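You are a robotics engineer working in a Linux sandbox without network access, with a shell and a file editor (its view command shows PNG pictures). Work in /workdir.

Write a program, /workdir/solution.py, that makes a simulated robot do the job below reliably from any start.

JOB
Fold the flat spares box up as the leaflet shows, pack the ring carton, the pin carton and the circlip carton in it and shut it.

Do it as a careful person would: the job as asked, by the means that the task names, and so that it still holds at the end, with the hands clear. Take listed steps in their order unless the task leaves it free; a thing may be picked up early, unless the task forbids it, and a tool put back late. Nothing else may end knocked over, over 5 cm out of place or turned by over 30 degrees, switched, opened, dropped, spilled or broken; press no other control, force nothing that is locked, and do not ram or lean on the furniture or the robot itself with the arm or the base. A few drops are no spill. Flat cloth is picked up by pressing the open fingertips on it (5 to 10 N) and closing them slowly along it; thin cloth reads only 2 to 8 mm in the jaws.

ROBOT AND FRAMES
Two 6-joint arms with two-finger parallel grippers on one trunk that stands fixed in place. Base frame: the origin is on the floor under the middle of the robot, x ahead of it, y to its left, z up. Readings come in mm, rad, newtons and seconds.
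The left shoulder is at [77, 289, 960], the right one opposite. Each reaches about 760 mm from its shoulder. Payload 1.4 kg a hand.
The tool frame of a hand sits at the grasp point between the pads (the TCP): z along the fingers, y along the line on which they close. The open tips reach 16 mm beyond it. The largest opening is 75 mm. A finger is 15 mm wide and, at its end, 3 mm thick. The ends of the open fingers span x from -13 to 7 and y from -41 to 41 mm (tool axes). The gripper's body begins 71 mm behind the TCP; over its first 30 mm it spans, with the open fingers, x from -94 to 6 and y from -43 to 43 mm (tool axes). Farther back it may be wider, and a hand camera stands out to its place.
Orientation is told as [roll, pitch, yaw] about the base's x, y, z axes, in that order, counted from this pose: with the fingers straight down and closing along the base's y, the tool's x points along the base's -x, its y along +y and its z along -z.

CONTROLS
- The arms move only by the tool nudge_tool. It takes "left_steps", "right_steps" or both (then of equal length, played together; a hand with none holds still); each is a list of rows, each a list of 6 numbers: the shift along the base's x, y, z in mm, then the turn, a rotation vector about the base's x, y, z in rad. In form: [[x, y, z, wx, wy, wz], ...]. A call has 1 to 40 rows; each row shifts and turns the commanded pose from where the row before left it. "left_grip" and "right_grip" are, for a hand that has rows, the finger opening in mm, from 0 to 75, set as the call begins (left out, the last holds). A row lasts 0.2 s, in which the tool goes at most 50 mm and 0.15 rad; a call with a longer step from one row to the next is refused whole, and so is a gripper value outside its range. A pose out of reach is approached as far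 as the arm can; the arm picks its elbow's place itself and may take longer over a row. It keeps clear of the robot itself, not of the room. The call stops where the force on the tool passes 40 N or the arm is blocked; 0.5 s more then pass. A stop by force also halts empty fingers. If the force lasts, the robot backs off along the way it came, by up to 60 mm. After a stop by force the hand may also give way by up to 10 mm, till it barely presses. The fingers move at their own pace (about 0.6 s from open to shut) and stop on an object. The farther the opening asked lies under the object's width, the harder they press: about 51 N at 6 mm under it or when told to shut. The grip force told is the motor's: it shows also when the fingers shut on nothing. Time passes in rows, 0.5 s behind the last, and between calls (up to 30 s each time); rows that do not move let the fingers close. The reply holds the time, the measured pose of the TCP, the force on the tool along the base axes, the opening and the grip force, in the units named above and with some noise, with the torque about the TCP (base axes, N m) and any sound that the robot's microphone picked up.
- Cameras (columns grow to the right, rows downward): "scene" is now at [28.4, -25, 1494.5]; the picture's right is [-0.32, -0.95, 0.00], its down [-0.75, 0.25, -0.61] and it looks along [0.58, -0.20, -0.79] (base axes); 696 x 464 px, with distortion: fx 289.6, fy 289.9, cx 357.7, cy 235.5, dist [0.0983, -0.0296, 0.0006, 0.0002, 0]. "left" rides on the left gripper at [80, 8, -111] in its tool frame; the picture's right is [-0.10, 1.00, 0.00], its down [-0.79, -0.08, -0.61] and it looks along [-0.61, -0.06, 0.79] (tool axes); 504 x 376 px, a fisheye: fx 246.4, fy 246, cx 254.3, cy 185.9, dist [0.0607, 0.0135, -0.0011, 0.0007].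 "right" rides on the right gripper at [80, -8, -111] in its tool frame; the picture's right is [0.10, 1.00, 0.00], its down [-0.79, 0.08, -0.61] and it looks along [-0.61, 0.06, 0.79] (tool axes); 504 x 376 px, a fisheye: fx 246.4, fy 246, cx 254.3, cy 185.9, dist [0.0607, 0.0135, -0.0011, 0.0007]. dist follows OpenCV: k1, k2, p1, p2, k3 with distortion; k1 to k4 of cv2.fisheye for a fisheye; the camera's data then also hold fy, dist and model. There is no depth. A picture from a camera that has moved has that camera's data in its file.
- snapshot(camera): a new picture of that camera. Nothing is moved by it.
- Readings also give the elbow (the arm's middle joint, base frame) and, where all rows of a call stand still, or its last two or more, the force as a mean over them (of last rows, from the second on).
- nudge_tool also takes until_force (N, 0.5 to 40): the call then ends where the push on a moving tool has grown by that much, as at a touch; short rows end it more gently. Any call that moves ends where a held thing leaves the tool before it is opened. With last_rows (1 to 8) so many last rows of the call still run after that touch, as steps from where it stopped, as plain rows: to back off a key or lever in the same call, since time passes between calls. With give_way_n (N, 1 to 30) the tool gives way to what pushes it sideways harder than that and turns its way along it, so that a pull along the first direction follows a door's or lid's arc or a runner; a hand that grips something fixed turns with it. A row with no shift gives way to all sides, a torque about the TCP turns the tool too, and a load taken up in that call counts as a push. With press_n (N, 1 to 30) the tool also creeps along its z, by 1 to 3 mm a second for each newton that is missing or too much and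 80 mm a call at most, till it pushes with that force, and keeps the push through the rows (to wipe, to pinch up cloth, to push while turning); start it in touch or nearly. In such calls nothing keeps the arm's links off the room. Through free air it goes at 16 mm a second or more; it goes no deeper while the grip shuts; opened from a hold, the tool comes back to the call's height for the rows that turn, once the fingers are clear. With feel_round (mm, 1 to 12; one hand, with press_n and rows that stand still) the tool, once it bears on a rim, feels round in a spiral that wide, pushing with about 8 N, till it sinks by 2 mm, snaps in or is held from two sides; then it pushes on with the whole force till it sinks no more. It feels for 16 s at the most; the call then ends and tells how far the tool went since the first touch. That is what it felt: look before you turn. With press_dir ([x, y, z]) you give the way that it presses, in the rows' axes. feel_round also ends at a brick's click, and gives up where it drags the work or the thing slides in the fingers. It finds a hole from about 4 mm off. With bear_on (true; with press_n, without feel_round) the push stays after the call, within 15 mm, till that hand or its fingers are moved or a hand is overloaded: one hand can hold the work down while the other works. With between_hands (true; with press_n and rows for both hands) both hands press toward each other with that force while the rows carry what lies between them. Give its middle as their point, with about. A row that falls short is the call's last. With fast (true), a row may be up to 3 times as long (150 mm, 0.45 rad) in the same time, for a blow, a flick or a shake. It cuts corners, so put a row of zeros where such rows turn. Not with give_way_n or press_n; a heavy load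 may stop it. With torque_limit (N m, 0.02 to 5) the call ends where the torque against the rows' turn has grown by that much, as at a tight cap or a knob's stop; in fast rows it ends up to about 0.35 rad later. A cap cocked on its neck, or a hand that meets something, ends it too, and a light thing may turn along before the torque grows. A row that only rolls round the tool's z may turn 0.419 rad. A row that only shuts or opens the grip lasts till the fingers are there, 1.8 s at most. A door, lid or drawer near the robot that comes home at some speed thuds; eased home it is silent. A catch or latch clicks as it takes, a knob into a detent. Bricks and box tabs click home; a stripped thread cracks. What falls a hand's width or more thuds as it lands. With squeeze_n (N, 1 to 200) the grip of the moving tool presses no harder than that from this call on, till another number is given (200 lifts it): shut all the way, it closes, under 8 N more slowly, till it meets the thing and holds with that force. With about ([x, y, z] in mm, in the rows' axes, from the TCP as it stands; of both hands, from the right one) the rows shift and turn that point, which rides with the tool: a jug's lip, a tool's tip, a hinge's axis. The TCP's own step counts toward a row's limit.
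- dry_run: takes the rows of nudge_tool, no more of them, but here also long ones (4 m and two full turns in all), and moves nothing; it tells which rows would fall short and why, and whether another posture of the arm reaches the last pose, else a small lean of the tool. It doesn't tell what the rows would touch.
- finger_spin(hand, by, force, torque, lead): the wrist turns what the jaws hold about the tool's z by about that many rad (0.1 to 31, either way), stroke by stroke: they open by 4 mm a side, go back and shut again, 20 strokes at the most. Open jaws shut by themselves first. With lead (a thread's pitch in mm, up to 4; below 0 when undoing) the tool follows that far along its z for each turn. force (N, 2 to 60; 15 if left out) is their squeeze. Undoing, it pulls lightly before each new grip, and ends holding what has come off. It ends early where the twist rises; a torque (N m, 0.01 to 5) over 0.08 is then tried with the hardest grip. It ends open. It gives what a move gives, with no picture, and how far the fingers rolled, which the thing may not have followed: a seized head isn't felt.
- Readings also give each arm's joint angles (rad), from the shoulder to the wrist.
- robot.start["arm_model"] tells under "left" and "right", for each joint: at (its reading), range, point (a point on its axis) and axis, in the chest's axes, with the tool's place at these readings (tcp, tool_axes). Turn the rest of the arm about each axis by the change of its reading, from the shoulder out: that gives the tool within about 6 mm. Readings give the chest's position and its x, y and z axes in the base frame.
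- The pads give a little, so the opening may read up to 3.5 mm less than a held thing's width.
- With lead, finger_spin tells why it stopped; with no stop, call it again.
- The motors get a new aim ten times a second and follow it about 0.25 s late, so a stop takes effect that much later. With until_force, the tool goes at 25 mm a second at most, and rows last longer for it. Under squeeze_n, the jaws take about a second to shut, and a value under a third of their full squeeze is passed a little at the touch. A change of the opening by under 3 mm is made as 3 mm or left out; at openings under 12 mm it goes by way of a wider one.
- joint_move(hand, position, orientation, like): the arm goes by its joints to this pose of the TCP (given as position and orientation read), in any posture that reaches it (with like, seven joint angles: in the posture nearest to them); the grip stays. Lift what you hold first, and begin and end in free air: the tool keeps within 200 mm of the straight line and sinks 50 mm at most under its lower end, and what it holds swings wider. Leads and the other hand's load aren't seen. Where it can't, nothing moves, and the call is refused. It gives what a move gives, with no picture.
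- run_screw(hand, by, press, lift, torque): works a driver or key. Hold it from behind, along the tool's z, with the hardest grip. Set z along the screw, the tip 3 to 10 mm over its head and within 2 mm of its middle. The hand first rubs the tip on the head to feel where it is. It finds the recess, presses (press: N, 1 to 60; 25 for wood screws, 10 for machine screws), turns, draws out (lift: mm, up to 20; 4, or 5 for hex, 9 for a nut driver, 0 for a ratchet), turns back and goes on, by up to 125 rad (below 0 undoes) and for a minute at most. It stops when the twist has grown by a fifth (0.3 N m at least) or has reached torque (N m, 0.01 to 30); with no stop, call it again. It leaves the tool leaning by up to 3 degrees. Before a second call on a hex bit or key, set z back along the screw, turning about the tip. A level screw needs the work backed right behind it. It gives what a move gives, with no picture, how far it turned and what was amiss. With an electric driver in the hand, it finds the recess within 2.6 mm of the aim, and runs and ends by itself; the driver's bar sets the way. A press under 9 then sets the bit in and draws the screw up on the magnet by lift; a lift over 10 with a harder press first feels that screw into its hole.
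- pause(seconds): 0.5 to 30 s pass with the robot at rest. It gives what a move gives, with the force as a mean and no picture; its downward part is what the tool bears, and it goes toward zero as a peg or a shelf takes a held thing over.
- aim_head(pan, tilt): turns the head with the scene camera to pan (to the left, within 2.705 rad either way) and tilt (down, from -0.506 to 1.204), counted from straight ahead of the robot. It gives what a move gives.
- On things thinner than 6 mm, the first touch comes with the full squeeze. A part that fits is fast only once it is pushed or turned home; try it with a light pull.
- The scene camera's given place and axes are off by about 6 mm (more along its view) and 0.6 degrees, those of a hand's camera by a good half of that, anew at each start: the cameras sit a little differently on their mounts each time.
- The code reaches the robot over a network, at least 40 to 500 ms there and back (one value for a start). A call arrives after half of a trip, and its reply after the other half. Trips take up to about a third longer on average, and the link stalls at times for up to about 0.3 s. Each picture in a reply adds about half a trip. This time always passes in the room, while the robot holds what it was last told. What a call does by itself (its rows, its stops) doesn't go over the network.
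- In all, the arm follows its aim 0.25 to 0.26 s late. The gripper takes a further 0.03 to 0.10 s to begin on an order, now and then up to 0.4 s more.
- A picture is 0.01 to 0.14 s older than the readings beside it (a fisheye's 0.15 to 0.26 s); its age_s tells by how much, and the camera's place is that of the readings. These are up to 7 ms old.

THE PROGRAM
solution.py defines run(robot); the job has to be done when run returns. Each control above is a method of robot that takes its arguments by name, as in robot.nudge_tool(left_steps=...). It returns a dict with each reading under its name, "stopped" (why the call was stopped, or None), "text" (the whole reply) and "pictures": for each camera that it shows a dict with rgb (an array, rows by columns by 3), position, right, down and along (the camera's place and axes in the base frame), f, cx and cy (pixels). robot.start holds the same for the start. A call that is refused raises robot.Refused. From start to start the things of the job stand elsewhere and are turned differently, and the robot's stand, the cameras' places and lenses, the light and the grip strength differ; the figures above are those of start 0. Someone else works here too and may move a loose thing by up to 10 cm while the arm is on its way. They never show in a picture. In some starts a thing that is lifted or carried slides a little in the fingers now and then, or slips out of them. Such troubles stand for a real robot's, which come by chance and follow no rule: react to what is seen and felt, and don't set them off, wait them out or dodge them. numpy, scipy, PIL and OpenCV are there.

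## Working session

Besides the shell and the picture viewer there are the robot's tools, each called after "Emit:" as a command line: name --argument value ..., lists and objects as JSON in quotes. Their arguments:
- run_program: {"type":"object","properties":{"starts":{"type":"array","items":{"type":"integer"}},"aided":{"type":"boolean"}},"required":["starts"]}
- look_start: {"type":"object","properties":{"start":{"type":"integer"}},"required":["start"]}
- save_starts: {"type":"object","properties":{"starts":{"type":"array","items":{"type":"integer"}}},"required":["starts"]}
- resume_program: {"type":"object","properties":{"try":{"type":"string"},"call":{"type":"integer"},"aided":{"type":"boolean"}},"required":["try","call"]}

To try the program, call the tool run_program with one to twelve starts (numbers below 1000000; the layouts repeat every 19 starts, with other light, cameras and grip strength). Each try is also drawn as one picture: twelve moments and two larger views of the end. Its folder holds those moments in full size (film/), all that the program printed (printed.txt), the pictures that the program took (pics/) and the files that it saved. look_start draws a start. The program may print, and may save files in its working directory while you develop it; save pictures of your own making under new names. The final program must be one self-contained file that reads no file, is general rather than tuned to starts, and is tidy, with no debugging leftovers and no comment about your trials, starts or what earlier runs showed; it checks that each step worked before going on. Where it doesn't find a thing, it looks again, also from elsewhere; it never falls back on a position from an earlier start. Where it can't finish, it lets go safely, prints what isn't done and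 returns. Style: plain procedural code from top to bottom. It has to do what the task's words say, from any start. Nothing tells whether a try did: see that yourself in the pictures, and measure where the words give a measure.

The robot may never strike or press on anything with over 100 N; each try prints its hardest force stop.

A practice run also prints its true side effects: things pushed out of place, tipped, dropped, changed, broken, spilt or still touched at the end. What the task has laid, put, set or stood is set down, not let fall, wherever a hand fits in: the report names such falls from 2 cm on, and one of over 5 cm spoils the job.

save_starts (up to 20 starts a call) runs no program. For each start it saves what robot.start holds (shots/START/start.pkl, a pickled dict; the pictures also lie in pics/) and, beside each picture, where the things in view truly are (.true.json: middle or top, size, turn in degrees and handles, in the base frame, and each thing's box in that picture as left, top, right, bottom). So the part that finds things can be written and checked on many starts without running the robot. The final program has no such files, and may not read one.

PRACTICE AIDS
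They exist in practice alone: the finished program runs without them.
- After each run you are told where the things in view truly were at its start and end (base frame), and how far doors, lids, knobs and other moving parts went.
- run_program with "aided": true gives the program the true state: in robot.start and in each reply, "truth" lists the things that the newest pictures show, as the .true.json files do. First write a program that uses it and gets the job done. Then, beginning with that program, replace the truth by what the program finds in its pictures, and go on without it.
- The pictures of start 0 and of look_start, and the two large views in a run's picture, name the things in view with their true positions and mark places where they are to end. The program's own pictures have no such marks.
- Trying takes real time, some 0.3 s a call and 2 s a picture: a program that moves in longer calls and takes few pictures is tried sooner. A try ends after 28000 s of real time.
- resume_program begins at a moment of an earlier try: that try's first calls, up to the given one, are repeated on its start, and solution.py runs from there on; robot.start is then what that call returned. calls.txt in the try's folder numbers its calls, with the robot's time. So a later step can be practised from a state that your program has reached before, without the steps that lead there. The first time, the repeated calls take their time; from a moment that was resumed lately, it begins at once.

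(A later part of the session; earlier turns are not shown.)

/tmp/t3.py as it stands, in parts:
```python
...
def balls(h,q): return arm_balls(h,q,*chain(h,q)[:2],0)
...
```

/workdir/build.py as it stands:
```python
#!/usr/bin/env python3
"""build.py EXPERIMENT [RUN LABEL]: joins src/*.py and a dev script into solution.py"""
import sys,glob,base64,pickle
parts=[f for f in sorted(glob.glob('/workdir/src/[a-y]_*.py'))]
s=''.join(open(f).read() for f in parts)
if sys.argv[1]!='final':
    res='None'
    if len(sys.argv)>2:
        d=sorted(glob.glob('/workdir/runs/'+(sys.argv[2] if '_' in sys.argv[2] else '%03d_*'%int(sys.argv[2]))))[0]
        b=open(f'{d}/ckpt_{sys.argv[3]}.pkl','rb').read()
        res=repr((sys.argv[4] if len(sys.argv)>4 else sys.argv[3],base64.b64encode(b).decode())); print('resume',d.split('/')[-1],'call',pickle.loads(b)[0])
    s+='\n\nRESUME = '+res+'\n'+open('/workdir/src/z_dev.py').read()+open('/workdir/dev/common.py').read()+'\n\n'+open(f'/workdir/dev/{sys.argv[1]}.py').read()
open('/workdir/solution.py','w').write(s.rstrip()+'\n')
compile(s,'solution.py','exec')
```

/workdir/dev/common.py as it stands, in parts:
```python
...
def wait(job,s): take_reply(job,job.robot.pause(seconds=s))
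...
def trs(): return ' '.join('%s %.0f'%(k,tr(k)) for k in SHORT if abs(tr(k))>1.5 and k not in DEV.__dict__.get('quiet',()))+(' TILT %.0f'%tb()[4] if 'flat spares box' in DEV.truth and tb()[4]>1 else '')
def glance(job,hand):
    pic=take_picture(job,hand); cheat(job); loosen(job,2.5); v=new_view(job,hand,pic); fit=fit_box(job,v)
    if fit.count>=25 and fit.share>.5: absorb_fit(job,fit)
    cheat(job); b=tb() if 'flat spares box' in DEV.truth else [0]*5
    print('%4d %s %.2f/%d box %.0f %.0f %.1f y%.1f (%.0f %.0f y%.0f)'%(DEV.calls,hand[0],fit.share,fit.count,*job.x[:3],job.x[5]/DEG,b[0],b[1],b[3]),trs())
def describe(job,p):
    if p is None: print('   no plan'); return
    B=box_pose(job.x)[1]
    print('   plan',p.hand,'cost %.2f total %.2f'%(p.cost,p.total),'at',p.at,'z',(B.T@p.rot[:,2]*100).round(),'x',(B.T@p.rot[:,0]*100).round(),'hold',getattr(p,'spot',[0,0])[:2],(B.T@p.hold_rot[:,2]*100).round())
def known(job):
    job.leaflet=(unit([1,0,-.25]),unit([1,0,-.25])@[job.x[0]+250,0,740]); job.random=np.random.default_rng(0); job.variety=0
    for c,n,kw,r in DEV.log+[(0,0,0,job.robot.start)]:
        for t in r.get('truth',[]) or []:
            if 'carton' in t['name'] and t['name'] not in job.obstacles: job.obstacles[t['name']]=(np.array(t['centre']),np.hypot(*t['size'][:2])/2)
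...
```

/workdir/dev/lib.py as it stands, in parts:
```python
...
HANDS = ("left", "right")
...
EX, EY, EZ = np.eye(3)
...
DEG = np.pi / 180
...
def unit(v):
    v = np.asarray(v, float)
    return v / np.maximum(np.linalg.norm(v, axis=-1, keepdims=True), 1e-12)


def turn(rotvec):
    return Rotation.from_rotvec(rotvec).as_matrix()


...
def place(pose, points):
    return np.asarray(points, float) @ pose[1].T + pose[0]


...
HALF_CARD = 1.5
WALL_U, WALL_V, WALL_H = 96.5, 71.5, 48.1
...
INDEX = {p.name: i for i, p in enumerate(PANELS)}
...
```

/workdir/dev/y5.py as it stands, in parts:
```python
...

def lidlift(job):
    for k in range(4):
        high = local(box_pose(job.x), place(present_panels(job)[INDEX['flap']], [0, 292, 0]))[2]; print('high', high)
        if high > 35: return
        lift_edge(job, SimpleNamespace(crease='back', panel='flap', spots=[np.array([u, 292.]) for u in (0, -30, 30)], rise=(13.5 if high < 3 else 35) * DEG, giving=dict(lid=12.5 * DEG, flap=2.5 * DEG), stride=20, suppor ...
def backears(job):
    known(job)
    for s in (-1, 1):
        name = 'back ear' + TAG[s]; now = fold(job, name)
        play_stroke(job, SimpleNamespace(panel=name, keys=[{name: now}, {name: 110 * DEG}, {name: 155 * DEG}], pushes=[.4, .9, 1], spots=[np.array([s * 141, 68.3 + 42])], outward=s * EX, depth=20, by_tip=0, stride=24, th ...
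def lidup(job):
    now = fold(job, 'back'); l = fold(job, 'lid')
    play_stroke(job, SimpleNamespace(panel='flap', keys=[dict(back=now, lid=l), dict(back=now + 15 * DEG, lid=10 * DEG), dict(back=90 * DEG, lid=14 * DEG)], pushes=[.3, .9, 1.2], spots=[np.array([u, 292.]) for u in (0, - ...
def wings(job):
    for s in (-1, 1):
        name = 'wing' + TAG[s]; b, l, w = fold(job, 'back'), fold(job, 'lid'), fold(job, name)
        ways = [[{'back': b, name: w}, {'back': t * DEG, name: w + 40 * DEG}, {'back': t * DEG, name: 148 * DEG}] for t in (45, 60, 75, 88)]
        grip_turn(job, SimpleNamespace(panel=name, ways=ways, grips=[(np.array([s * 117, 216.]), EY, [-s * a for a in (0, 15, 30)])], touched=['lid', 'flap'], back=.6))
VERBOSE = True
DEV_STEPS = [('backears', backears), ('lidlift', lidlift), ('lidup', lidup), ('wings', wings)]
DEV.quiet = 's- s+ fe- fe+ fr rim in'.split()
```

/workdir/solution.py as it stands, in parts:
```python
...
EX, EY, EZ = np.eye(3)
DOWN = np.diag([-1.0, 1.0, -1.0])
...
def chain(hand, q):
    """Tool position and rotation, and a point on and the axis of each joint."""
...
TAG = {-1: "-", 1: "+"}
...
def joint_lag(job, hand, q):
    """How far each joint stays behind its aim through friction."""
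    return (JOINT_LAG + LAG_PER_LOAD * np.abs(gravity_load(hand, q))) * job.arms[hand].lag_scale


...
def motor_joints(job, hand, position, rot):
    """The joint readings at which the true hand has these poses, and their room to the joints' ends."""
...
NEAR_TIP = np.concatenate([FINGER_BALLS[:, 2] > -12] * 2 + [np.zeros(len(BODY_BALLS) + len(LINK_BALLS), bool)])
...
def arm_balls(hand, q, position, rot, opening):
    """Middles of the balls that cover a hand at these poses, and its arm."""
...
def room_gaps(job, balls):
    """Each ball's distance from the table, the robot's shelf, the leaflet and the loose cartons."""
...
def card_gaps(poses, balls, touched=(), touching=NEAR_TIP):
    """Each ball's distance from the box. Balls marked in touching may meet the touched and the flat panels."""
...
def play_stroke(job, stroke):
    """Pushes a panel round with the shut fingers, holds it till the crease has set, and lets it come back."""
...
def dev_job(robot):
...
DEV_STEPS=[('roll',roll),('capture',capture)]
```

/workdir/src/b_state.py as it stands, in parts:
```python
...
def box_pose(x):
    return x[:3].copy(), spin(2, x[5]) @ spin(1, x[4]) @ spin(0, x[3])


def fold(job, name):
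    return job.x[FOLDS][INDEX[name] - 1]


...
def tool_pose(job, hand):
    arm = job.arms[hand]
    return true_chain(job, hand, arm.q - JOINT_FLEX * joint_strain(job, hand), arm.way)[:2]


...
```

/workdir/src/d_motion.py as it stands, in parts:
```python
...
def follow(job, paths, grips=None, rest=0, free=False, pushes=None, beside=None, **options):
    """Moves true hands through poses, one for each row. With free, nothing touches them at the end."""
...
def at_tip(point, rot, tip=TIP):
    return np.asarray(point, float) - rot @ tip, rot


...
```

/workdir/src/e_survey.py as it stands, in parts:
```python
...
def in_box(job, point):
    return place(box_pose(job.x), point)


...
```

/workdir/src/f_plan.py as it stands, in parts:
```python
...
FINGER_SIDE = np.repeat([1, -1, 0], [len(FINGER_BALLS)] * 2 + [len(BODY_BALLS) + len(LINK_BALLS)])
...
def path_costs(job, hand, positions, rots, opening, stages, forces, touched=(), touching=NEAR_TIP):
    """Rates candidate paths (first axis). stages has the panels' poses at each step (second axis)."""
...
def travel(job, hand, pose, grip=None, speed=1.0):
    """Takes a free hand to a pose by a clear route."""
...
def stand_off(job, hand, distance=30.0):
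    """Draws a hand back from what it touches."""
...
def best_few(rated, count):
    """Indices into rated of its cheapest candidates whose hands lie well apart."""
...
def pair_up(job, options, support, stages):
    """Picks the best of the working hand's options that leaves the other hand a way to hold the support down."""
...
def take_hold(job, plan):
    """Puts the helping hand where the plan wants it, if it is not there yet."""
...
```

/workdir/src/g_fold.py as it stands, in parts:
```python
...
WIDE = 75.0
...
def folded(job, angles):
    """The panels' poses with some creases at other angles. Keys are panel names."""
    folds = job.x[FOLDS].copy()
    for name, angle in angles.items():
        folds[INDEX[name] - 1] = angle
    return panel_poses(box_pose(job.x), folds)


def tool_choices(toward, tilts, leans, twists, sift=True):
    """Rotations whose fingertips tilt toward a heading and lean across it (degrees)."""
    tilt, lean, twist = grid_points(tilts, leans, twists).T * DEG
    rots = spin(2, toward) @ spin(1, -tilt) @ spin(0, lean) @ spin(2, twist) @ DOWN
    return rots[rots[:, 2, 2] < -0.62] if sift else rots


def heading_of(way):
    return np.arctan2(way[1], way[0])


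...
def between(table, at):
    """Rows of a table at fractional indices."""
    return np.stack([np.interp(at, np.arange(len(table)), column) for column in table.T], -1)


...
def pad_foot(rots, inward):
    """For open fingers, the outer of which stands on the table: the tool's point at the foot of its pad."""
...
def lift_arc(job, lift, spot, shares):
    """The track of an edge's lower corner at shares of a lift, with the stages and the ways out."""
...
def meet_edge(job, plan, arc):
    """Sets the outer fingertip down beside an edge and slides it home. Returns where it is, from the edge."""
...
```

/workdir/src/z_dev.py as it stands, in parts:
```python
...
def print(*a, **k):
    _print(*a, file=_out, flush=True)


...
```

Emit:
resume_program --try "049_start4" --call 349 --aided true

```text
start 4: the program ran to its end; ended at 871 s after 71 calls; force stops 0; side effects: kit box is still touched; picture: runs/050_start4/film.png
truly, at the start (base frame, mm): flat spares box middle [372.0, 136.0, 741.0], turned 2.0 degrees; ring carton middle [448.0, -132.0, 749.0], turned 167.0 degrees; flat spares box inside top [372.0, 137.0, 743.0], turned 2.0 degrees; pin carton middle [535.0, -189.0, 750.0], turned -83.0 degrees; circlip carton middle [525.0, -75.0, 749.0], turned -74.0 degrees; flat spares box left side middle [251.0, 132.0, 741.0], turned to 0.0 degrees (shut 90.0, open 0.0); flat spares box left front ear middle [255.0, 34.0, 741.0], turned to -0.0 degrees (shut 90.0, open 0.0); flat spares box front wall middle [375.0, 40.0, 741.0], turned to -0.0 degrees (shut 90.0, open 0.0); flat spares box wall top middle [376.0, 13.0, 741.0], turned to -0.0 degrees (shut 90.0, open 0.0); flat spares box inner wall middle [377.0, -14.0, 741.0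], turned to -0.0 degrees (shut 90.0, open 0.0); flat spares box left back ear middle [248.0, 227.0, 741.0], turned to 0.0 degrees (shut 90.0, open 0.0); flat spares box back wall middle [369.0, 231.0, 741.0], turned to -0.0 degrees (shut 90.0, open 0.0); flat spares box right side middle [492.0, 140.0, 741.0], turned to 0.0 degrees (shut 90.0, open 0.0); flat spares box right front ear middle [496.0, 42.0, 741.0], turned to -0.0 degrees (shut 90.0, open 0.0); flat spares box right back ear middle [489.0, 235.0, 741.0], turned to 0.0 degrees (shut 90.0, open 0.0); flat spares box left lid wing middle [255.0, 321.0, 741.0], turned to 0.0 degrees (shut 90.0, open 0.0)
truly, at the end (base frame, mm): flat spares box middle [371.0, 135.0, 741.0], turned 2.0 degrees; ring carton middle [448.0, -132.0, 749.0], turned 167.0 degrees; flat spares box inside top [371.0, 137.0, 743.0], turned 2.0 degrees; pin carton middle [535.0, -189.0, 750.0], turned -83.0 degrees; flat spares box right side middle [468.0, 138.0, 766.0], turned to 88.7 degrees (shut 90.0, open 0.0); flat spares box inner wall middle [373.0, 71.0, 767.0], turned to 98.1 degrees (shut 90.0, open 0.0); flat spares box front wall middle [373.0, 64.0, 766.0], turned to 89.5 degrees (shut 90.0, open 0.0); flat spares box wall top middle [373.0, 67.0, 790.0], turned to 81.0 degrees (shut 90.0, open 0.0); flat spares box right back ear middle [439.0, 205.0, 766.0], turned to 89.8 degrees (shut 90.0, open 0.0); flat spares box back wall middle [368.0, 231.0, 742.0], turned to 0.1 degrees (shut 90.0, open 0.0); flat spares box left back ear middle [299.0, 201.0, 766.0], turned to 91.2 degrees (shut 90.0, open 0.0); flat spares box left side middle [274.0, 133.0, 766.0], turned to 88.7 degrees (shut 90.0, open 0.0); flat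 spares box lid middle [366.0, 322.0, 742.0], turned to -0.1 degrees (shut 90.0, open 0.0); flat spares box lid flap middle [363.0, 407.0, 742.0], turned to 0.9 degrees (shut 90.0, open 0.0); flat spares box right lid wing middle [476.0, 327.0, 742.0], turned to 1.1 degrees (shut 90.0, open 0.0); flat spares box left lid wing middle [256.0, 321.0, 742.0], turned to 0.4 degrees (shut 90.0, open 0.0)
truly, parts that move: flat spares box left side turns from 90 (shut) to 0 (open) degrees: 0 at the start, 0 to 88.7 on the way, 88.7 at the end; flat spares box left front ear turns from 90 (shut) to 0 (open) degrees: -0 at the start, -0 to 89.6 on the way, 89.6 at the end; flat spares box front wall turns from 90 (shut) to 0 (open) degrees: -0 at the start, -0 to 89.5 on the way, 89.5 at the end; flat spares box wall top turns from 90 (shut) to 0 (open) degrees: -0 at the start, -0 to 81 on the way, 81 at the end; flat spares box inner wall turns from 90 (shut) to 0 (open) degrees: -0 at the start, -0 to 98.1 on the way, 98.1 at the end; flat spares box left back ear turns from 90 (shut) to 0 (open) degrees: 0 at the start, 0 to 155.5 on the way, 91.2 at the end; flat spares box back wall turns from 90 (shut) to 0 (open) degrees: -0 at the start, -0 to 13.5 on the way, 0.1 at the end; flat spares box right side turns from 90 (shut) to 0 (open) degrees: 0 at the start, 0 to 88.7 on the way, 88.7 at the end
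```

```bash
cd /workdir && ./p "" 200
```

```text
== 050_start4
--- lidlift at call 349, clock 752
high -4.606064688642907e-14
   plan left cost 0.53 total 0.88 at [-30. 292.] z [  0. -10. -99.] x [-100.   -0.   -0.] hold [-64.   0.] [0. 0. 0.]
 351 l 0.93/130 box 379 129 741.4 y0.9 (371 135 y2) be- 91
      down 6 [-0.6 -1.5  0.2]
      slid True [-1.4 -0.4 -1.4]
      19/20 of 93 off [ 2.2  0.4 -0. ] extra 0.0 be- 91 bk 3 lid 3
      39/39 of 93 off [2.5 0.4 0.1] extra -0.0 be- 91 bk 6 lid 6
      59/60 of 93 off [2.5 0.3 0.2] extra -0.2 be- 91 bk 8 lid 9
      78/80 of 93 off [ 2.6  0.1 -0. ] extra -0.3 be- 91 bk 11 lid 12 flp 2
      93/93 of 93 off [2.4 0.3 0.2] extra -0.2 be- 91 bk 13 lid 14 flp 3
 362 l 0.93/160 box 379 130 741.2 y1.3 (371 135 y1) be- 91 be+ 90
high 0.5010710205354807
   plan left cost 0.53 total 0.83 at [-30. 292.] z [  0. -10. -99.] x [-100.   -0.   -0.] hold [-64.   0.] [0. 0. 0.]
 364 l 0.89/137 box 379 129 741.1 y0.8 (371 135 y1) be- 91
      down 6 [0.  0.3 0.4]
      slid True [-1.  -0.5 -1. ]
      20/20 of 93 off [ 2.5 -0.1 -0. ] extra 0.0 be- 91 bk 3 lid 3
      40/40 of 93 off [ 2.7 -0.1  0. ] extra -0.1 be- 91 bk 6 lid 6
      60/60 of 93 off [ 2.7 -0.3 -0. ] extra -0.2 be- 91 bk 8 lid 9
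      79/80 of 93 off [ 2.7 -0.3  0. ] extra -0.3 be- 91 bk 11 lid 12 flp 2
      92/93 of 93 off [ 3.  -0.2  0. ] extra -0.4 be- 91 bk 13 lid 14 flp 2
 375 l 0.93/165 box 380 131 741.0 y1.4 (371 135 y1) be- 91 be+ 90
high 0.5653001273083588
   plan left cost 0.53 total 0.97 at [-30. 292.] z [  0. -10. -99.] x [-100.   -0.   -0.] hold [-64.   0.] [0. 0. 0.]
 377 l 0.92/139 box 380 129 740.9 y0.8 (371 135 y1) be- 91
      down 6 [0.1 0.1 0.7]
      slid True [-1.2 -1.1 -0.9]
      19/20 of 93 off [2.  0.3 0. ] extra 0.0 be- 91 bk 3 lid 3
      39/39 of 93 off [2.4 0.3 0. ] extra -0.0 be- 91 bk 6 lid 6
      59/59 of 93 off [ 2.6  0.1 -0.1] extra -0.1 be- 91 bk 8 lid 9
      77/79 of 93 off [2.7 0.1 0.1] extra -0.2 be- 91 bk 11 lid 12 flp 2
      91/93 of 93 off [ 2.6 -0.  -0. ] extra -0.1 be- 91 bk 13 lid 14 flp 2
      92/93 of 93 off [ 2.5 -0.  -0.1] extra 0.0 be- 91 bk 13 lid 14 flp 2
 389 l 0.92/162 box 378 131 740.8 y1.4 (371 135 y2) be- 91 be+ 90
high 0.5698310929891801
   plan left cost 0.53 total 0.84 at [-30. 292.] z [  0. -10. -99.] x [-100.   -0.   -0.] hold [-64.   0.] [0. 0. 0.]
 391 l 0.92/141 box 379 130 740.7 y0.9 (371 135 y2) be- 91
      down 6 [0.2 0.5 0.7]
      slid True [-1.4 -1.2 -1.1]
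      19/20 of 93 off [2.1 0.4 0.1] extra 0.0 be- 91 bk 3 lid 3
      38/39 of 93 off [2.4 0.4 0.1] extra -0.0 be- 91 bk 6 lid 6
      57/58 of 93 off [2.4 0.4 0.1] extra -0.0 be- 91 bk 9 lid 8
      77/78 of 93 off [2.6 0.1 0.1] extra -0.0 be- 91 bk 11 lid 12 flp 2
      91/93 of 93 off [ 2.6 -0.   0.1] extra -0.0 be- 91 bk 13 lid 14 flp 2
      93/93 of 93 off [ 2.9 -0.2 -0.2] extra 0.1 be- 91 bk 13 lid 14 flp 2
 403 l 0.93/159 box 378 130 740.6 y1.4 (371 135 y2) be- 91 be+ 90
--- lidup at call 403, clock 837
   plan left cost 0.24 total 13.42 at [ 30. 292.] z [ 47. -21. -86.] x [-76. -58. -27.] hold [32.  0.] [-14.  58. -80.]
 408 l 0.99/93 box 380 131 740.6 y1.2 (371 135 y2) be- 91 be+ 90
      48/45 of 360 off [ 2.2  0.5 -0.1] extra 0.0 be- 91 be+ 90
      95/94 of 360 off [-2.  -2.7 -1.8] extra -0.5 be- 91 be+ 90
      139/140 of 360 off [-2.2 -1.2 -1. ] extra -0.7 be- 91 be+ 90
      183/184 of 360 off [ 0.  -0.3 -0.6] extra -0.7 be- 91 be+ 90
      228/229 of 360 off [-0.2 -0.4 -1.4] extra -0.7 be- 91 be+ 90
      272/273 of 360 off [-0.5 -0.4 -0.9] extra -0.8 be- 91 be+ 90
      317/318 of 360 off [3.2 0.2 1.3] extra -0.8 be- 91 be+ 90
      359/360 of 360 off [ 2.  -0.3  0.2] extra -0.8 be- 91 be+ 90
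      held be- 91 be+ 90
 420 l 0.99/103 box 378 130 740.5 y1.0 (371 135 y2) be- 91 be+ 90
--- wings at call 420, clock 870
Traceback (most recent call last):
  File "solution.py", line 1836, in wings
    grip_turn(job, SimpleNamespace(panel=name, ways=ways, grips=[(np.array([s * 117, 216.]), EY, [-s * a for a in (0, 15, 30)])], touched=['lid', 'flap'], back=.6))
    ~~~~~~~~~^^^^^^^^^^^^^^^^^^^^^^^^^^^^^^^^^^^^^^^^^^^^^^^^^^^^^^^^^^^^^^^^^^^^^^^^^^^^^^^^^^^^^^^^^^^^^^^^^^^^^^^^^^^^^^^^^^^^^^^^^^^^^^^^^^^^^^^^^^^^^^^^^^^^^^^
  File "solution.py", line 1799, in grip_turn
    plan = plan_grip(job, move); describe(job, plan); hand = plan.hand
  File "solution.py", line 1796, in plan_grip
    return pair_up(job, options, 'floor', stages)
  File "solution.py", line 1262, in pair_up
    raise Failed("the hands cannot both get at the box")
<run_path>.Failed: the hands cannot both get at the box
```

```bash
cd /workdir && python3 - <<'EOF'
s=open('dev/y5.py').read()
a=s.index("def lidlift(job):"); b=s.index("def wings(job):")
s=s[:a]+'''SCOOP = np.array([[0, 0, 0, 0, 0, 4], [4, 4, 0, 0, .3, 4], [8, 8, 10, 0, .6, 3.5], [9, 9, 32, 2, .6, 3], [10, 10, 36, 16, .7, 2], [14, 13, 36, 20, .9, .5],
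                  [45, 13, 18, 20, .9, 0], [70, 13, 0, 20, .9, 0], [90, 17, -10, 20, 1.1, 0]])

def scoop_path(job, u, rots, tips, table):
    start = fold(job, 'back'), fold(job, 'lid')
    stages = [folded(job, dict(back=max(row[0] * DEG, start[0]), lid=max(row[1] * DEG, start[1]), flap=0.18 * row[1] * DEG)) for row in table]
    points = np.array([place(poses[INDEX['flap']], [u, 292, -HALF_CARD]) for poses in stages])
    axis = box_pose(job.x)[1][:, 0]
    normals = unit(np.cross(axis, points - in_box(job, [0, WALL_V, 0])))
    forces = table[:, 4:5] * normals - table[:, 5:6] * np.cross(normals, axis)
    rots = turn(np.outer(-table[:, 2] * DEG, axis)) @ rots[:, None]
    contact = tips[:, None] + table[:, 3:4] * [-0.2, 0, -1]
    return points - np.einsum('nkij,nkj->nki', rots, contact), rots, forces, stages, points

def lidlift(job):
    known(job)
    inward = -box_pose(job.x)[1][:, 1]
    choices = tool_choices(heading_of(inward), [6], np.arange(-45, 46, 9), [90, 270], False)
    tips = pad_foot(choices, inward); options = []
    for u in (0, -30, 30):
        positions, rots, forces, stages, points = scoop_path(job, u, choices, tips, SCOOP)
        for hand in HANDS:
            rated = path_costs(job, hand, positions, rots, WIDE, stages, forces, ['flap'], FINGER_SIDE != 0)
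            rated.costs += 2 * (1 + choices[rated.keep, 2, 2])
            options += [SimpleNamespace(hand=hand, cost=rated.costs[i], balls=rated.balls[i], aimed=rated.aimed[i], rot=choices[rated.keep[i]], tip=tips[rated.keep[i]], at=u, points=points, forces=forces) for i in best_few(rated, 5)]
    plan = pair_up(job, options, 'floor', stages); describe(job, plan); hand = plan.hand
    take_hold(job, plan)
    lift = SimpleNamespace(crease='back', panel='flap', rise=1, giving={}); spot = np.array([plan.at, 292.])
    arc = lift_arc(job, lift, spot, [0])
    travel(job, hand, at_tip(arc.points[0] - 8 * inward + 20 * EZ, plan.rot, plan.tip), WIDE); glance(job, hand)
    miss = meet_edge(job, plan, lift_arc(job, lift, spot, [0]))
    for k in range(1, len(SCOOP)):
        table = between(SCOOP, np.linspace(k - 1, k, 7)[1:])
        positions, rots, forces, _, _ = scoop_path(job, plan.at, plan.rot[None], plan.tip[None], table)
        follow(job, {hand: (positions[0] + miss, rots[0])}, pushes={hand: forces})
        print('   ', SCOOP[k], (tool_pose(job, hand)[0] - positions[0, -1]) @ box_pose(job.x)[1], trs())
    wait(job, 3); print('   held', trs())
    table = between(SCOOP, np.linspace(len(SCOOP) - 1, len(SCOOP) - 3, 10)[1:]); table[:, 1] *= np.linspace(1, 0, 9)
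    positions, rots, forces, _, _ = scoop_path(job, plan.at, plan.rot[None], plan.tip[None], table)
    follow(job, {hand: (positions[0], rots[0])}); stand_off(job, hand, 50); glance(job, hand)
'''+s[b:]
s=s.replace("('lidup', lidup), ","")
open('dev/y5.py','w').write(s)
EOF
./build.py y5 049_start4 lidlift
```

```text
resume 049_start4 call 349
```

Emit:
resume_program --try "049_start4" --call 349 --aided true

```text
start 4: the program crashed; ended at 752 s after 0 calls; force stops 0; side effects: kit box is still touched; picture: runs/051_start4/film.png
truly, at the start (base frame, mm): flat spares box middle [372.0, 136.0, 741.0], turned 2.0 degrees; ring carton middle [448.0, -132.0, 749.0], turned 167.0 degrees; flat spares box inside top [372.0, 137.0, 743.0], turned 2.0 degrees; pin carton middle [535.0, -189.0, 750.0], turned -83.0 degrees; circlip carton middle [525.0, -75.0, 749.0], turned -74.0 degrees; flat spares box left side middle [251.0, 132.0, 741.0], turned to 0.0 degrees (shut 90.0, open 0.0); flat spares box left front ear middle [255.0, 34.0, 741.0], turned to -0.0 degrees (shut 90.0, open 0.0); flat spares box front wall middle [375.0, 40.0, 741.0], turned to -0.0 degrees (shut 90.0, open 0.0); flat spares box wall top middle [376.0, 13.0, 741.0], turned to -0.0 degrees (shut 90.0, open 0.0); flat spares box inner wall middle [377.0, -14.0, 741.0], turned to -0.0 degrees (shut 90.0, open 0.0); flat spares box left back ear middle [248.0, 227.0, 741.0], turned to 0.0 degrees (shut 90.0, open 0.0); flat spares box back wall middle [369.0, 231.0, 741.0], turned to -0.0 degrees (shut 90.0, open 0.0); flat spares box right side middle [492.0, 140.0, 741.0], turned to 0.0 degrees (shut 90.0, open 0.0); flat spares box right front ear middle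 [496.0, 42.0, 741.0], turned to -0.0 degrees (shut 90.0, open 0.0); flat spares box right back ear middle [489.0, 235.0, 741.0], turned to 0.0 degrees (shut 90.0, open 0.0); flat spares box left lid wing middle [255.0, 321.0, 741.0], turned to 0.0 degrees (shut 90.0, open 0.0)
truly, at the end (base frame, mm): flat spares box middle [371.0, 135.0, 741.0], turned 2.0 degrees; ring carton middle [448.0, -132.0, 749.0], turned 167.0 degrees; flat spares box inside top [371.0, 137.0, 743.0], turned 2.0 degrees; pin carton middle [535.0, -189.0, 750.0], turned -83.0 degrees; circlip carton middle [525.0, -75.0, 749.0], turned -74.0 degrees; flat spares box left side middle [274.0, 133.0, 766.0], turned to 88.7 degrees (shut 90.0, open 0.0); flat spares box right back ear middle [439.0, 205.0, 766.0], turned to 89.9 degrees (shut 90.0, open 0.0); flat spares box left back ear middle [299.0, 201.0, 766.0], turned to 91.3 degrees (shut 90.0, open 0.0); flat spares box left front ear middle [305.0, 65.0, 766.0], turned to 89.6 degrees (shut 90.0, open 0.0); flat spares box back wall middle [369.0, 231.0, 741.0], turned to 0.0 degrees (shut 90.0, open 0.0); flat spares box inner wall middle [373.0, 71.0, 767.0], turned to 98.1 degrees (shut 90.0, open 0.0); flat spares box front wall middle [373.0, 64.0, 766.0], turned to 89.5 degrees (shut 90.0, open 0.0); flat spares box wall top middle [373.0, 67.0, 790.0], turned to 80.9 degrees (shut 90.0, open 0.0); flat spares box right side middle [468.0, 138.0, 766.0], turned to 88.7 degrees (shut 90.0, open 0.0); flat spares box lid middle [366.0, 322.0, 742.0], turned to -0.0 degrees (shut 90.0, open 0.0); flat spares box right lid wing middle [476.0, 327.0, 742.0], turned to 0.0 degrees (shut 90.0, open 0.0)
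truly, parts that move: flat spares box left side turns from 90 (shut) to 0 (open) degrees: 0 at the start, 0 to 88.7 on the way, 88.7 at the end; flat spares box left front ear turns from 90 (shut) to 0 (open) degrees: -0 at the start, -0 to 89.6 on the way, 89.6 at the end; flat spares box front wall turns from 90 (shut) to 0 (open) degrees: -0 at the start, -0 to 89.5 on the way, 89.5 at the end; flat spares box wall top turns from 90 (shut) to 0 (open) degrees: -0 at the start, -0 to 80.9 on the way, 80.9 at the end; flat spares box inner wall turns from 90 (shut) to 0 (open) degrees: -0 at the start, -0 to 98.1 on the way, 98.1 at the end; flat spares box left back ear turns from 90 (shut) to 0 (open) degrees: 0 at the start, 0 to 91.3 on the way, 91.3 at the end; flat spares box back wall turns from 90 (shut) to 0 (open) degrees: -0 at the start, -0 to -0 on the way, 0 at the end; flat spares box right side turns from 90 (shut) to 0 (open) degrees: 0 at the start, 0 to 88.7 on the way, 88.7 at the end
Traceback (most recent call last):
  File "solution.py", line 1865, in <module>
    DEV_STEPS = [('backears', backears), ('lidlift', lidlift), ('wings', wings)]
                              ^^^^^^^^
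NameError: name 'backears' is not defined
```

```bash
cd /workdir && ./p "" 200
```

```text
== 051_start4
```

```bash
cd /workdir && python3 - <<'EOF'
s=open('dev/y5.py').read()
s=s.replace("def wings(job):",'''def backears(job):
    known(job)
    for s in (-1, 1):
        name = 'back ear' + TAG[s]; now = fold(job, name)
        play_stroke(job, SimpleNamespace(panel=name, keys=[{name: now}, {name: 110 * DEG}, {name: 155 * DEG}], pushes=[.4, .9, 1], spots=[np.array([s * 141, 68.3 + 42])], outward=s * EX, depth=20, by_tip=0, stride=24, thrust=0, extra=1.2, back=.2, support='floor'))
def wings(job):''')
open('dev/y5.py','w').write(s)
EOF
cat >> build.py <<'EOF'
import os,builtins,dis,types
os.makedirs('/tmp/chk',exist_ok=True); os.chdir('/tmp/chk'); g={'__name__':'x'}; code=compile(s,'solution.py','exec'); exec(code,g)
def names(c):
    for i in dis.get_instructions(c):
        if i.opname=='LOAD_GLOBAL' and i.argval not in g and not hasattr(builtins,i.argval): print('UNDEFINED',i.argval,'in',c.co_name)
    for k in c.co_consts:
        if isinstance(k,types.CodeType): names(k)
names(code)
EOF
./build.py y5 049_start4 lidlift
```

```text
resume 049_start4 call 349
```

Emit:
resume_program --try "049_start4" --call 349 --aided true

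```text
start 4: the program ran to its end; ended at 752 s after 0 calls; force stops 0; side effects: kit box is still touched; picture: runs/052_start4/film.png
truly, at the start (base frame, mm): flat spares box middle [372.0, 136.0, 741.0], turned 2.0 degrees; ring carton middle [448.0, -132.0, 749.0], turned 167.0 degrees; flat spares box inside top [372.0, 137.0, 743.0], turned 2.0 degrees; pin carton middle [535.0, -189.0, 750.0], turned -83.0 degrees; circlip carton middle [525.0, -75.0, 749.0], turned -74.0 degrees; flat spares box left side middle [251.0, 132.0, 741.0], turned to 0.0 degrees (shut 90.0, open 0.0); flat spares box left front ear middle [255.0, 34.0, 741.0], turned to -0.0 degrees (shut 90.0, open 0.0); flat spares box front wall middle [375.0, 40.0, 741.0], turned to -0.0 degrees (shut 90.0, open 0.0); flat spares box wall top middle [376.0, 13.0, 741.0], turned to -0.0 degrees (shut 90.0, open 0.0); flat spares box inner wall middle [377.0, -14.0, 741.0], turned to -0.0 degrees (shut 90.0, open 0.0); flat spares box left back ear middle [248.0, 227.0, 741.0], turned to 0.0 degrees (shut 90.0, open 0.0); flat spares box back wall middle [369.0, 231.0, 741.0], turned to -0.0 degrees (shut 90.0, open 0.0); flat spares box right side middle [492.0, 140.0, 741.0], turned to 0.0 degrees (shut 90.0, open 0.0); flat spares box right front ear middle [496.0, 42.0, 741.0], turned to -0.0 degrees (shut 90.0, open 0.0); flat spares box right back ear middle [489.0, 235.0, 741.0], turned to 0.0 degrees (shut 90.0, open 0.0); flat spares box left lid wing middle [255.0, 321.0, 741.0], turned to 0.0 degrees (shut 90.0, open 0.0)
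truly, at the end (base frame, mm): flat spares box middle [371.0, 135.0, 741.0], turned 2.0 degrees; ring carton middle [448.0, -132.0, 749.0], turned 167.0 degrees; flat spares box inside top [371.0, 137.0, 743.0], turned 2.0 degrees; pin carton middle [535.0, -189.0, 750.0], turned -83.0 degrees; circlip carton middle [525.0, -75.0, 749.0], turned -74.0 degrees; flat spares box left side middle [274.0, 133.0, 766.0], turned to 88.7 degrees (shut 90.0, open 0.0); flat spares box right back ear middle [439.0, 205.0, 766.0], turned to 89.9 degrees (shut 90.0, open 0.0); flat spares box left back ear middle [299.0, 201.0, 766.0], turned to 91.3 degrees (shut 90.0, open 0.0); flat spares box left front ear middle [305.0, 65.0, 766.0], turned to 89.6 degrees (shut 90.0, open 0.0); flat spares box back wall middle [369.0, 231.0, 741.0], turned to 0.0 degrees (shut 90.0, open 0.0); flat spares box inner wall middle [373.0, 71.0, 767.0], turned to 98.1 degrees (shut 90.0, open 0.0); flat spares box front wall middle [373.0, 64.0, 766.0], turned to 89.5 degrees (shut 90.0, open 0.0); flat spares box wall top middle [373.0, 67.0, 790.0], turned to 80.9 degrees (shut 90.0, open 0.0); flat spares box right side middle [468.0, 138.0, 766.0], turned to 88.7 degrees (shut 90.0, open 0.0); flat spares box lid middle [366.0, 322.0, 742.0], turned to -0.0 degrees (shut 90.0, open 0.0); flat spares box right lid wing middle [476.0, 327.0, 742.0], turned to 0.0 degrees (shut 90.0, open 0.0)
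truly, parts that move: flat spares box left side turns from 90 (shut) to 0 (open) degrees: 0 at the start, 0 to 88.7 on the way, 88.7 at the end; flat spares box left front ear turns from 90 (shut) to 0 (open) degrees: -0 at the start, -0 to 89.6 on the way, 89.6 at the end; flat spares box front wall turns from 90 (shut) to 0 (open) degrees: -0 at the start, -0 to 89.5 on the way, 89.5 at the end; flat spares box wall top turns from 90 (shut) to 0 (open) degrees: -0 at the start, -0 to 80.9 on the way, 80.9 at the end; flat spares box inner wall turns from 90 (shut) to 0 (open) degrees: -0 at the start, -0 to 98.1 on the way, 98.1 at the end; flat spares box left back ear turns from 90 (shut) to 0 (open) degrees: 0 at the start, 0 to 91.3 on the way, 91.3 at the end; flat spares box back wall turns from 90 (shut) to 0 (open) degrees: -0 at the start, -0 to -0 on the way, 0 at the end; flat spares box right side turns from 90 (shut) to 0 (open) degrees: 0 at the start, 0 to 88.7 on the way, 88.7 at the end
```

```bash
cd /workdir && ./p "" 200
```

```text
== 052_start4
--- lidlift at call 349, clock 752
Traceback (most recent call last):
  File "solution.py", line 1728, in run
    step(job)
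    ~~~~^^^^^
  File "solution.py", line 1844, in lidlift
    plan = pair_up(job, options, 'floor', stages); describe(job, plan); hand = plan.hand
  File "solution.py", line 1262, in pair_up
    raise Failed("the hands cannot both get at the box")
<run_path>.Failed: the hands cannot both get at the box
```

```bash
cd /workdir && cat > dev/dry.py <<'EOF'
"""dry.py [code]: runs solution.py against an ideal stand-in robot (planning check)"""
import os,sys,builtins
os.makedirs('/tmp/chk',exist_ok=True); os.chdir('/tmp/chk')
exec(compile(open('/workdir/solution.py').read(),'solution.py','exec'))
print=builtins.print
class Fake:
    Refused=Exception; start={}
    def __getattr__(s,n):
        def f(**kw):
            r=dict(stopped=None,text='',clock=0)
            for h in HANDS:
                a=job.arms[h]; q=a.aim-a.way*joint_lag(job,h,a.aim) if a.holds is None else a.q
                p,R=chain(h,q)[:2]; r[h+'_position']=p; r[h+'_orientation']=Rotation.from_matrix(R@DOWN.T).as_euler('xyz'); r[h+'_grip_width']=kw.get(h+'_grip',a.opening); r[h+'_grip_force']=0
            return r
        return f
job,label=dev_job(Fake())
def glance(job,hand): pass
def snap(job,*a): pass
def why(job,hand,positions,rots,opening,stages,forces,touched=(),touching=NEAR_TIP):
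    q,room=motor_joints(job,hand,positions,rots); k=np.argsort(-room.min(1))[:3]
    for i in k:
        b=arm_balls(hand,q[i],positions[i],rots[i],opening)
        print(hand,i,'room',(room[i]*100).round(),'room gaps',room_gaps(job,b).min(1),'card',np.array([card_gaps(p,b[j],touched,touching).min() for j,p in enumerate(stages)]))
if len(sys.argv)>1: exec(sys.argv[1])
for name,step in DEV_STEPS:
    if label is not None and name!=label: continue
    label=None; print('---',name); step(job)
EOF
python3 dev/dry.py "
_pc=path_costs
def path_costs(job,hand,*a):
    r=_pc(job,hand,*a); print(hand,len(r.keep),np.sort(r.costs)[:4]); why(job,hand,*a); return r
" 2>&1 | head -30 | cut -c1-250
```

```text
--- lidlift
left 6 [0.  0.  0.1 0.8]
left 16 room [67. 69. 80. 79. 73. 73. 87. 76. 64.] room gaps [ 26.4  31.   31.3  31.7  34.8  40.3 102.1 104.2 111.7] card [32.4 17.2 38.4 37.6 26.3 22.  20.2 19.7 19.8]
left 18 room [51. 52. 62. 73. 68. 68. 78. 93. 83.] room gaps [ 21.7  19.4  19.2  19.5  25.6  28.3  81.3 106.7  99.3] card [30.  17.3 38.5 37.8 27.1 23.  21.4 20.9 21. ]
left 14 room [85. 87. 98. 68. 66. 64. 66. 57. 45.] room gaps [27.9 46.1 50.1 51.2 50.3 56.6 91.1 87.5 94.2] card [34.  16.9 38.3 37.4 25.7 21.2 19.3 18.8 19. ]
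right 0 []
right 21 room [-456. -448. -527. -747. -769. -735. -371.  -38.   -9.] room gaps [-32.1 -28.1 -16.3 -38.  -35.9 -28.   59.3  87.6 108.6] card [-0.3 11.5 21.7 16.5  5.5  3.5  3.8  4.   4.4]
right 19 room [-485. -479. -575. -823. -845. -811. -434.  -85.   -7.] room gaps [-18.9  -8.1  -0.3 -31.  -25.9 -19.9  64.7  95.2 119.6] card [13.4 16.2 29.8 28.1 14.8 10.7 10.   9.7  9.6]
right 17 room [-519. -516. -626. -896. -918. -883. -496. -133.   -7.] room gaps [ -0.7  11.4  15.7 -18.9 -15.2  -9.3  68.9 100.8 132.9] card [20.2 16.3 37.9 31.3 19.1 16.1 16.5 16.6 17. ]
left 3 [0.  0.5 2.2]
left 16 room [55. 58. 69. 78. 73. 73. 85. 75. 63.] room gaps [  1.    1.    1.6   2.4   5.   13.   88.3 104.4 109. ] card [32.4 17.2 38.4 37.6 26.3 22.  20.2 19.7 19.8]
left 14 room [72. 75. 86. 68. 66. 64. 66. 58. 47.] room gaps [16.  16.1 22.4 24.  22.  30.7 78.7 88.7 98. ] card [34.  16.9 38.3 37.4 25.7 21.2 19.3 18.8 19. ]
left 18 room [39. 41. 52. 71. 66. 67. 69. 85. 81.] room gaps [ -5.9 -10.6 -10.8 -10.5  -4.4  -1.1  67.2  94.8  86.1] card [30.  17.3 38.5 37.8 27.1 23.  21.4 20.9 21. ]
right 0 []
right 21 room [-445. -437. -517. -735. -755. -721. -358.  -25.   -1.] room gaps [-39.  -33.2 -20.1 -38.  -38.  -38.   59.6  88.9  85. ] card [-0.3 12.  32.8 32.3 23.7 21.6 21.9 22.1 19.2]
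right 19 room [-469. -464. -560. -806. -826. -792. -416.  -67.   -0.] room gaps [-38.4 -17.2  -7.4 -38.  -38.  -34.4  65.2  96.8  97.6] card [13.4 16.2 35.2 35.2 28.7 24.  22.6 22.2 22.3]
right 17 room [-498. -495. -605. -874. -894. -859. -473. -111.   -1.] room gaps [-20.5  -1.8   5.1 -34.3 -35.9 -26.8  69.6 102.5 112.1] card [20.2 16.3 37.3 37.2 27.8 24.2 22.8 22.4 22.4]
left 6 [0.  0.  0.  0.2]
left 16 room [80. 82. 91. 79. 73. 74. 87. 76. 63.] room gaps [ 26.4  54.2  61.1  61.4  64.7  69.1 104.9 103.3 108.4] card [32.4 17.2 38.4 37.6 26.3 22.  20.2 19.7 19.8]
left 18 room [62. 64. 73. 74. 69. 70. 88. 97. 84.] room gaps [ 24.   49.4  49.2  49.5  55.6  58.1 100.5 120.7 117.2] card [30.  17.3 38.5 37.8 27.1 23.  21.4 20.9 21. ]
left 20 room [ 47.  48.  55.  71.  67.  69.  71.  87. 100.] room gaps [ 11.6  39.4  41.2  42.   50.   52.6  83.  103.1  97.4] card [15.1 17.4 29.4 37.9 26.8 24.  22.9 22.5 20.3]
right 0 []
right 21 room [-472. -463. -541. -762. -786. -753. -387.  -55.  -15.] room gaps [-22.8  -5.8  -3.2 -24.5 -19.2  -8.4  58.8  85.9 134.4] card [ -1.    0.2   1.   -1.5 -11.5 -13.  -12.8 -12.7 -12.4]
right 19 room [-505. -499. -595. -843. -867. -834. -455. -106.  -12.] room gaps [ -2.3   8.4  13.3 -12.5 -10.5   0.9  64.2  93.4 144. ] card [13.4 15.1 13.9 13.   3.6  1.   1.3  1.5  1.9]
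right 17 room [-543. -540. -650. -922. -945. -911. -522. -159.  -12.] room gaps [  5.4  15.9  25.8   0.2   0.2  10.6  68.2  98.9 153.7] card [20.2 16.3 31.3 30.1 19.1 16.1 16.5 16.6 17. ]
right 619 [0. 0. 0. 0.]
right 332 room [129.] room gaps [28.8] card [-8.1]
right 1178 room [128.] room gaps [27.8] card [5.9]
right 337 room [127.] room gaps [27.7] card [-4.1]
Traceback (most recent call last):
```

```bash
cd /workdir && sed -i 's/\[45, 13, 18, 20, .9, 0\], \[70, 13, 0, 20, .9, 0\], \[90, 17, -10, 20, 1.1, 0\]/[45, 13, 32, 22, .9, 0], [70, 13, 32, 24, .9, 0], [90, 14, 32, 28, 1.1, 0]/' dev/y5.py && ./build.py y5 049_start4 lidlift && python3 dev/dry.py "
_l=lidlift
def l2(job): _l(job); expect(job,'back',54*DEG,.01)
DEV_STEPS[1]=('lidlift',l2)
" 2>&1 | cut -c1-250 | tail -40
```

```text
resume 049_start4 call 349
--- lidlift
Traceback (most recent call last):
  File "/workdir/dev/dry.py", line 27, in <module>
    label=None; print('---',name); step(job)
                                   ~~~~^^^^^
  File "<string>", line 3, in l2
  File "solution.py", line 1844, in lidlift
  File "solution.py", line 1262, in pair_up
Failed: the hands cannot both get at the box
```

```bash
cd /workdir && python3 dev/dry.py "
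_p=pair_up
def pair_up(job,options,support,stages):
    o=sorted(options,key=lambda o:o.cost)[0]; print(len(options),o.cost,o.hand,o.at)
    holds=hold_choices(job,OTHER[o.hand],HOLD_SPOTS[support],stages)
    st=hold_strain(job,holds.spots,support,o.points,o.forces); g=arms_gap(holds.balls,o.balls); g2=arms_gap(holds.aimed,o.aimed)
    tot=holds.costs+st+crowding(g,15,50)+crowding(g2,3,18)
    for i in np.argsort(tot)[:5]: print(holds.spots[i],'%.1f = %.1f strain %.1f gap %.0f %.0f'%(tot[i],holds.costs[i],st[i],g[i],g2[i]))
    for i in np.argsort(-g)[:3]: print(holds.spots[i],'%.1f = %.1f strain %.1f gap %.0f %.0f'%(tot[i],holds.costs[i],st[i],g[i],g2[i]))
    return _p(job,options,support,stages)
" 2>&1 | cut -c1-250 | head -12
```

```text
--- lidlift
5 0.035444638956357855 left 0
[-32.    0.    1.5] 24.3 = 19.8 strain 0.1 gap 11 48
[0.  0.  1.5] 30.0 = 23.0 strain 0.0 gap 8 48
[64.   0.   1.5] 33.7 = 31.9 strain 0.5 gap 15 49
[32.   0.   1.5] 35.7 = 13.9 strain 0.1 gap -7 35
[32.   0.   1.5] 38.0 = 16.3 strain 0.1 gap -7 36
[32.   0.   1.5] 172.1 = 171.9 strain 0.1 gap 42 98
[-64.    0.    1.5] 102.0 = 101.5 strain 0.5 gap 40 75
[ 0.  40.   1.5] 212.0 = 211.8 strain 0.1 gap 39 99
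Traceback (most recent call last):
  File "/workdir/dev/dry.py", line 27, in <module>
```

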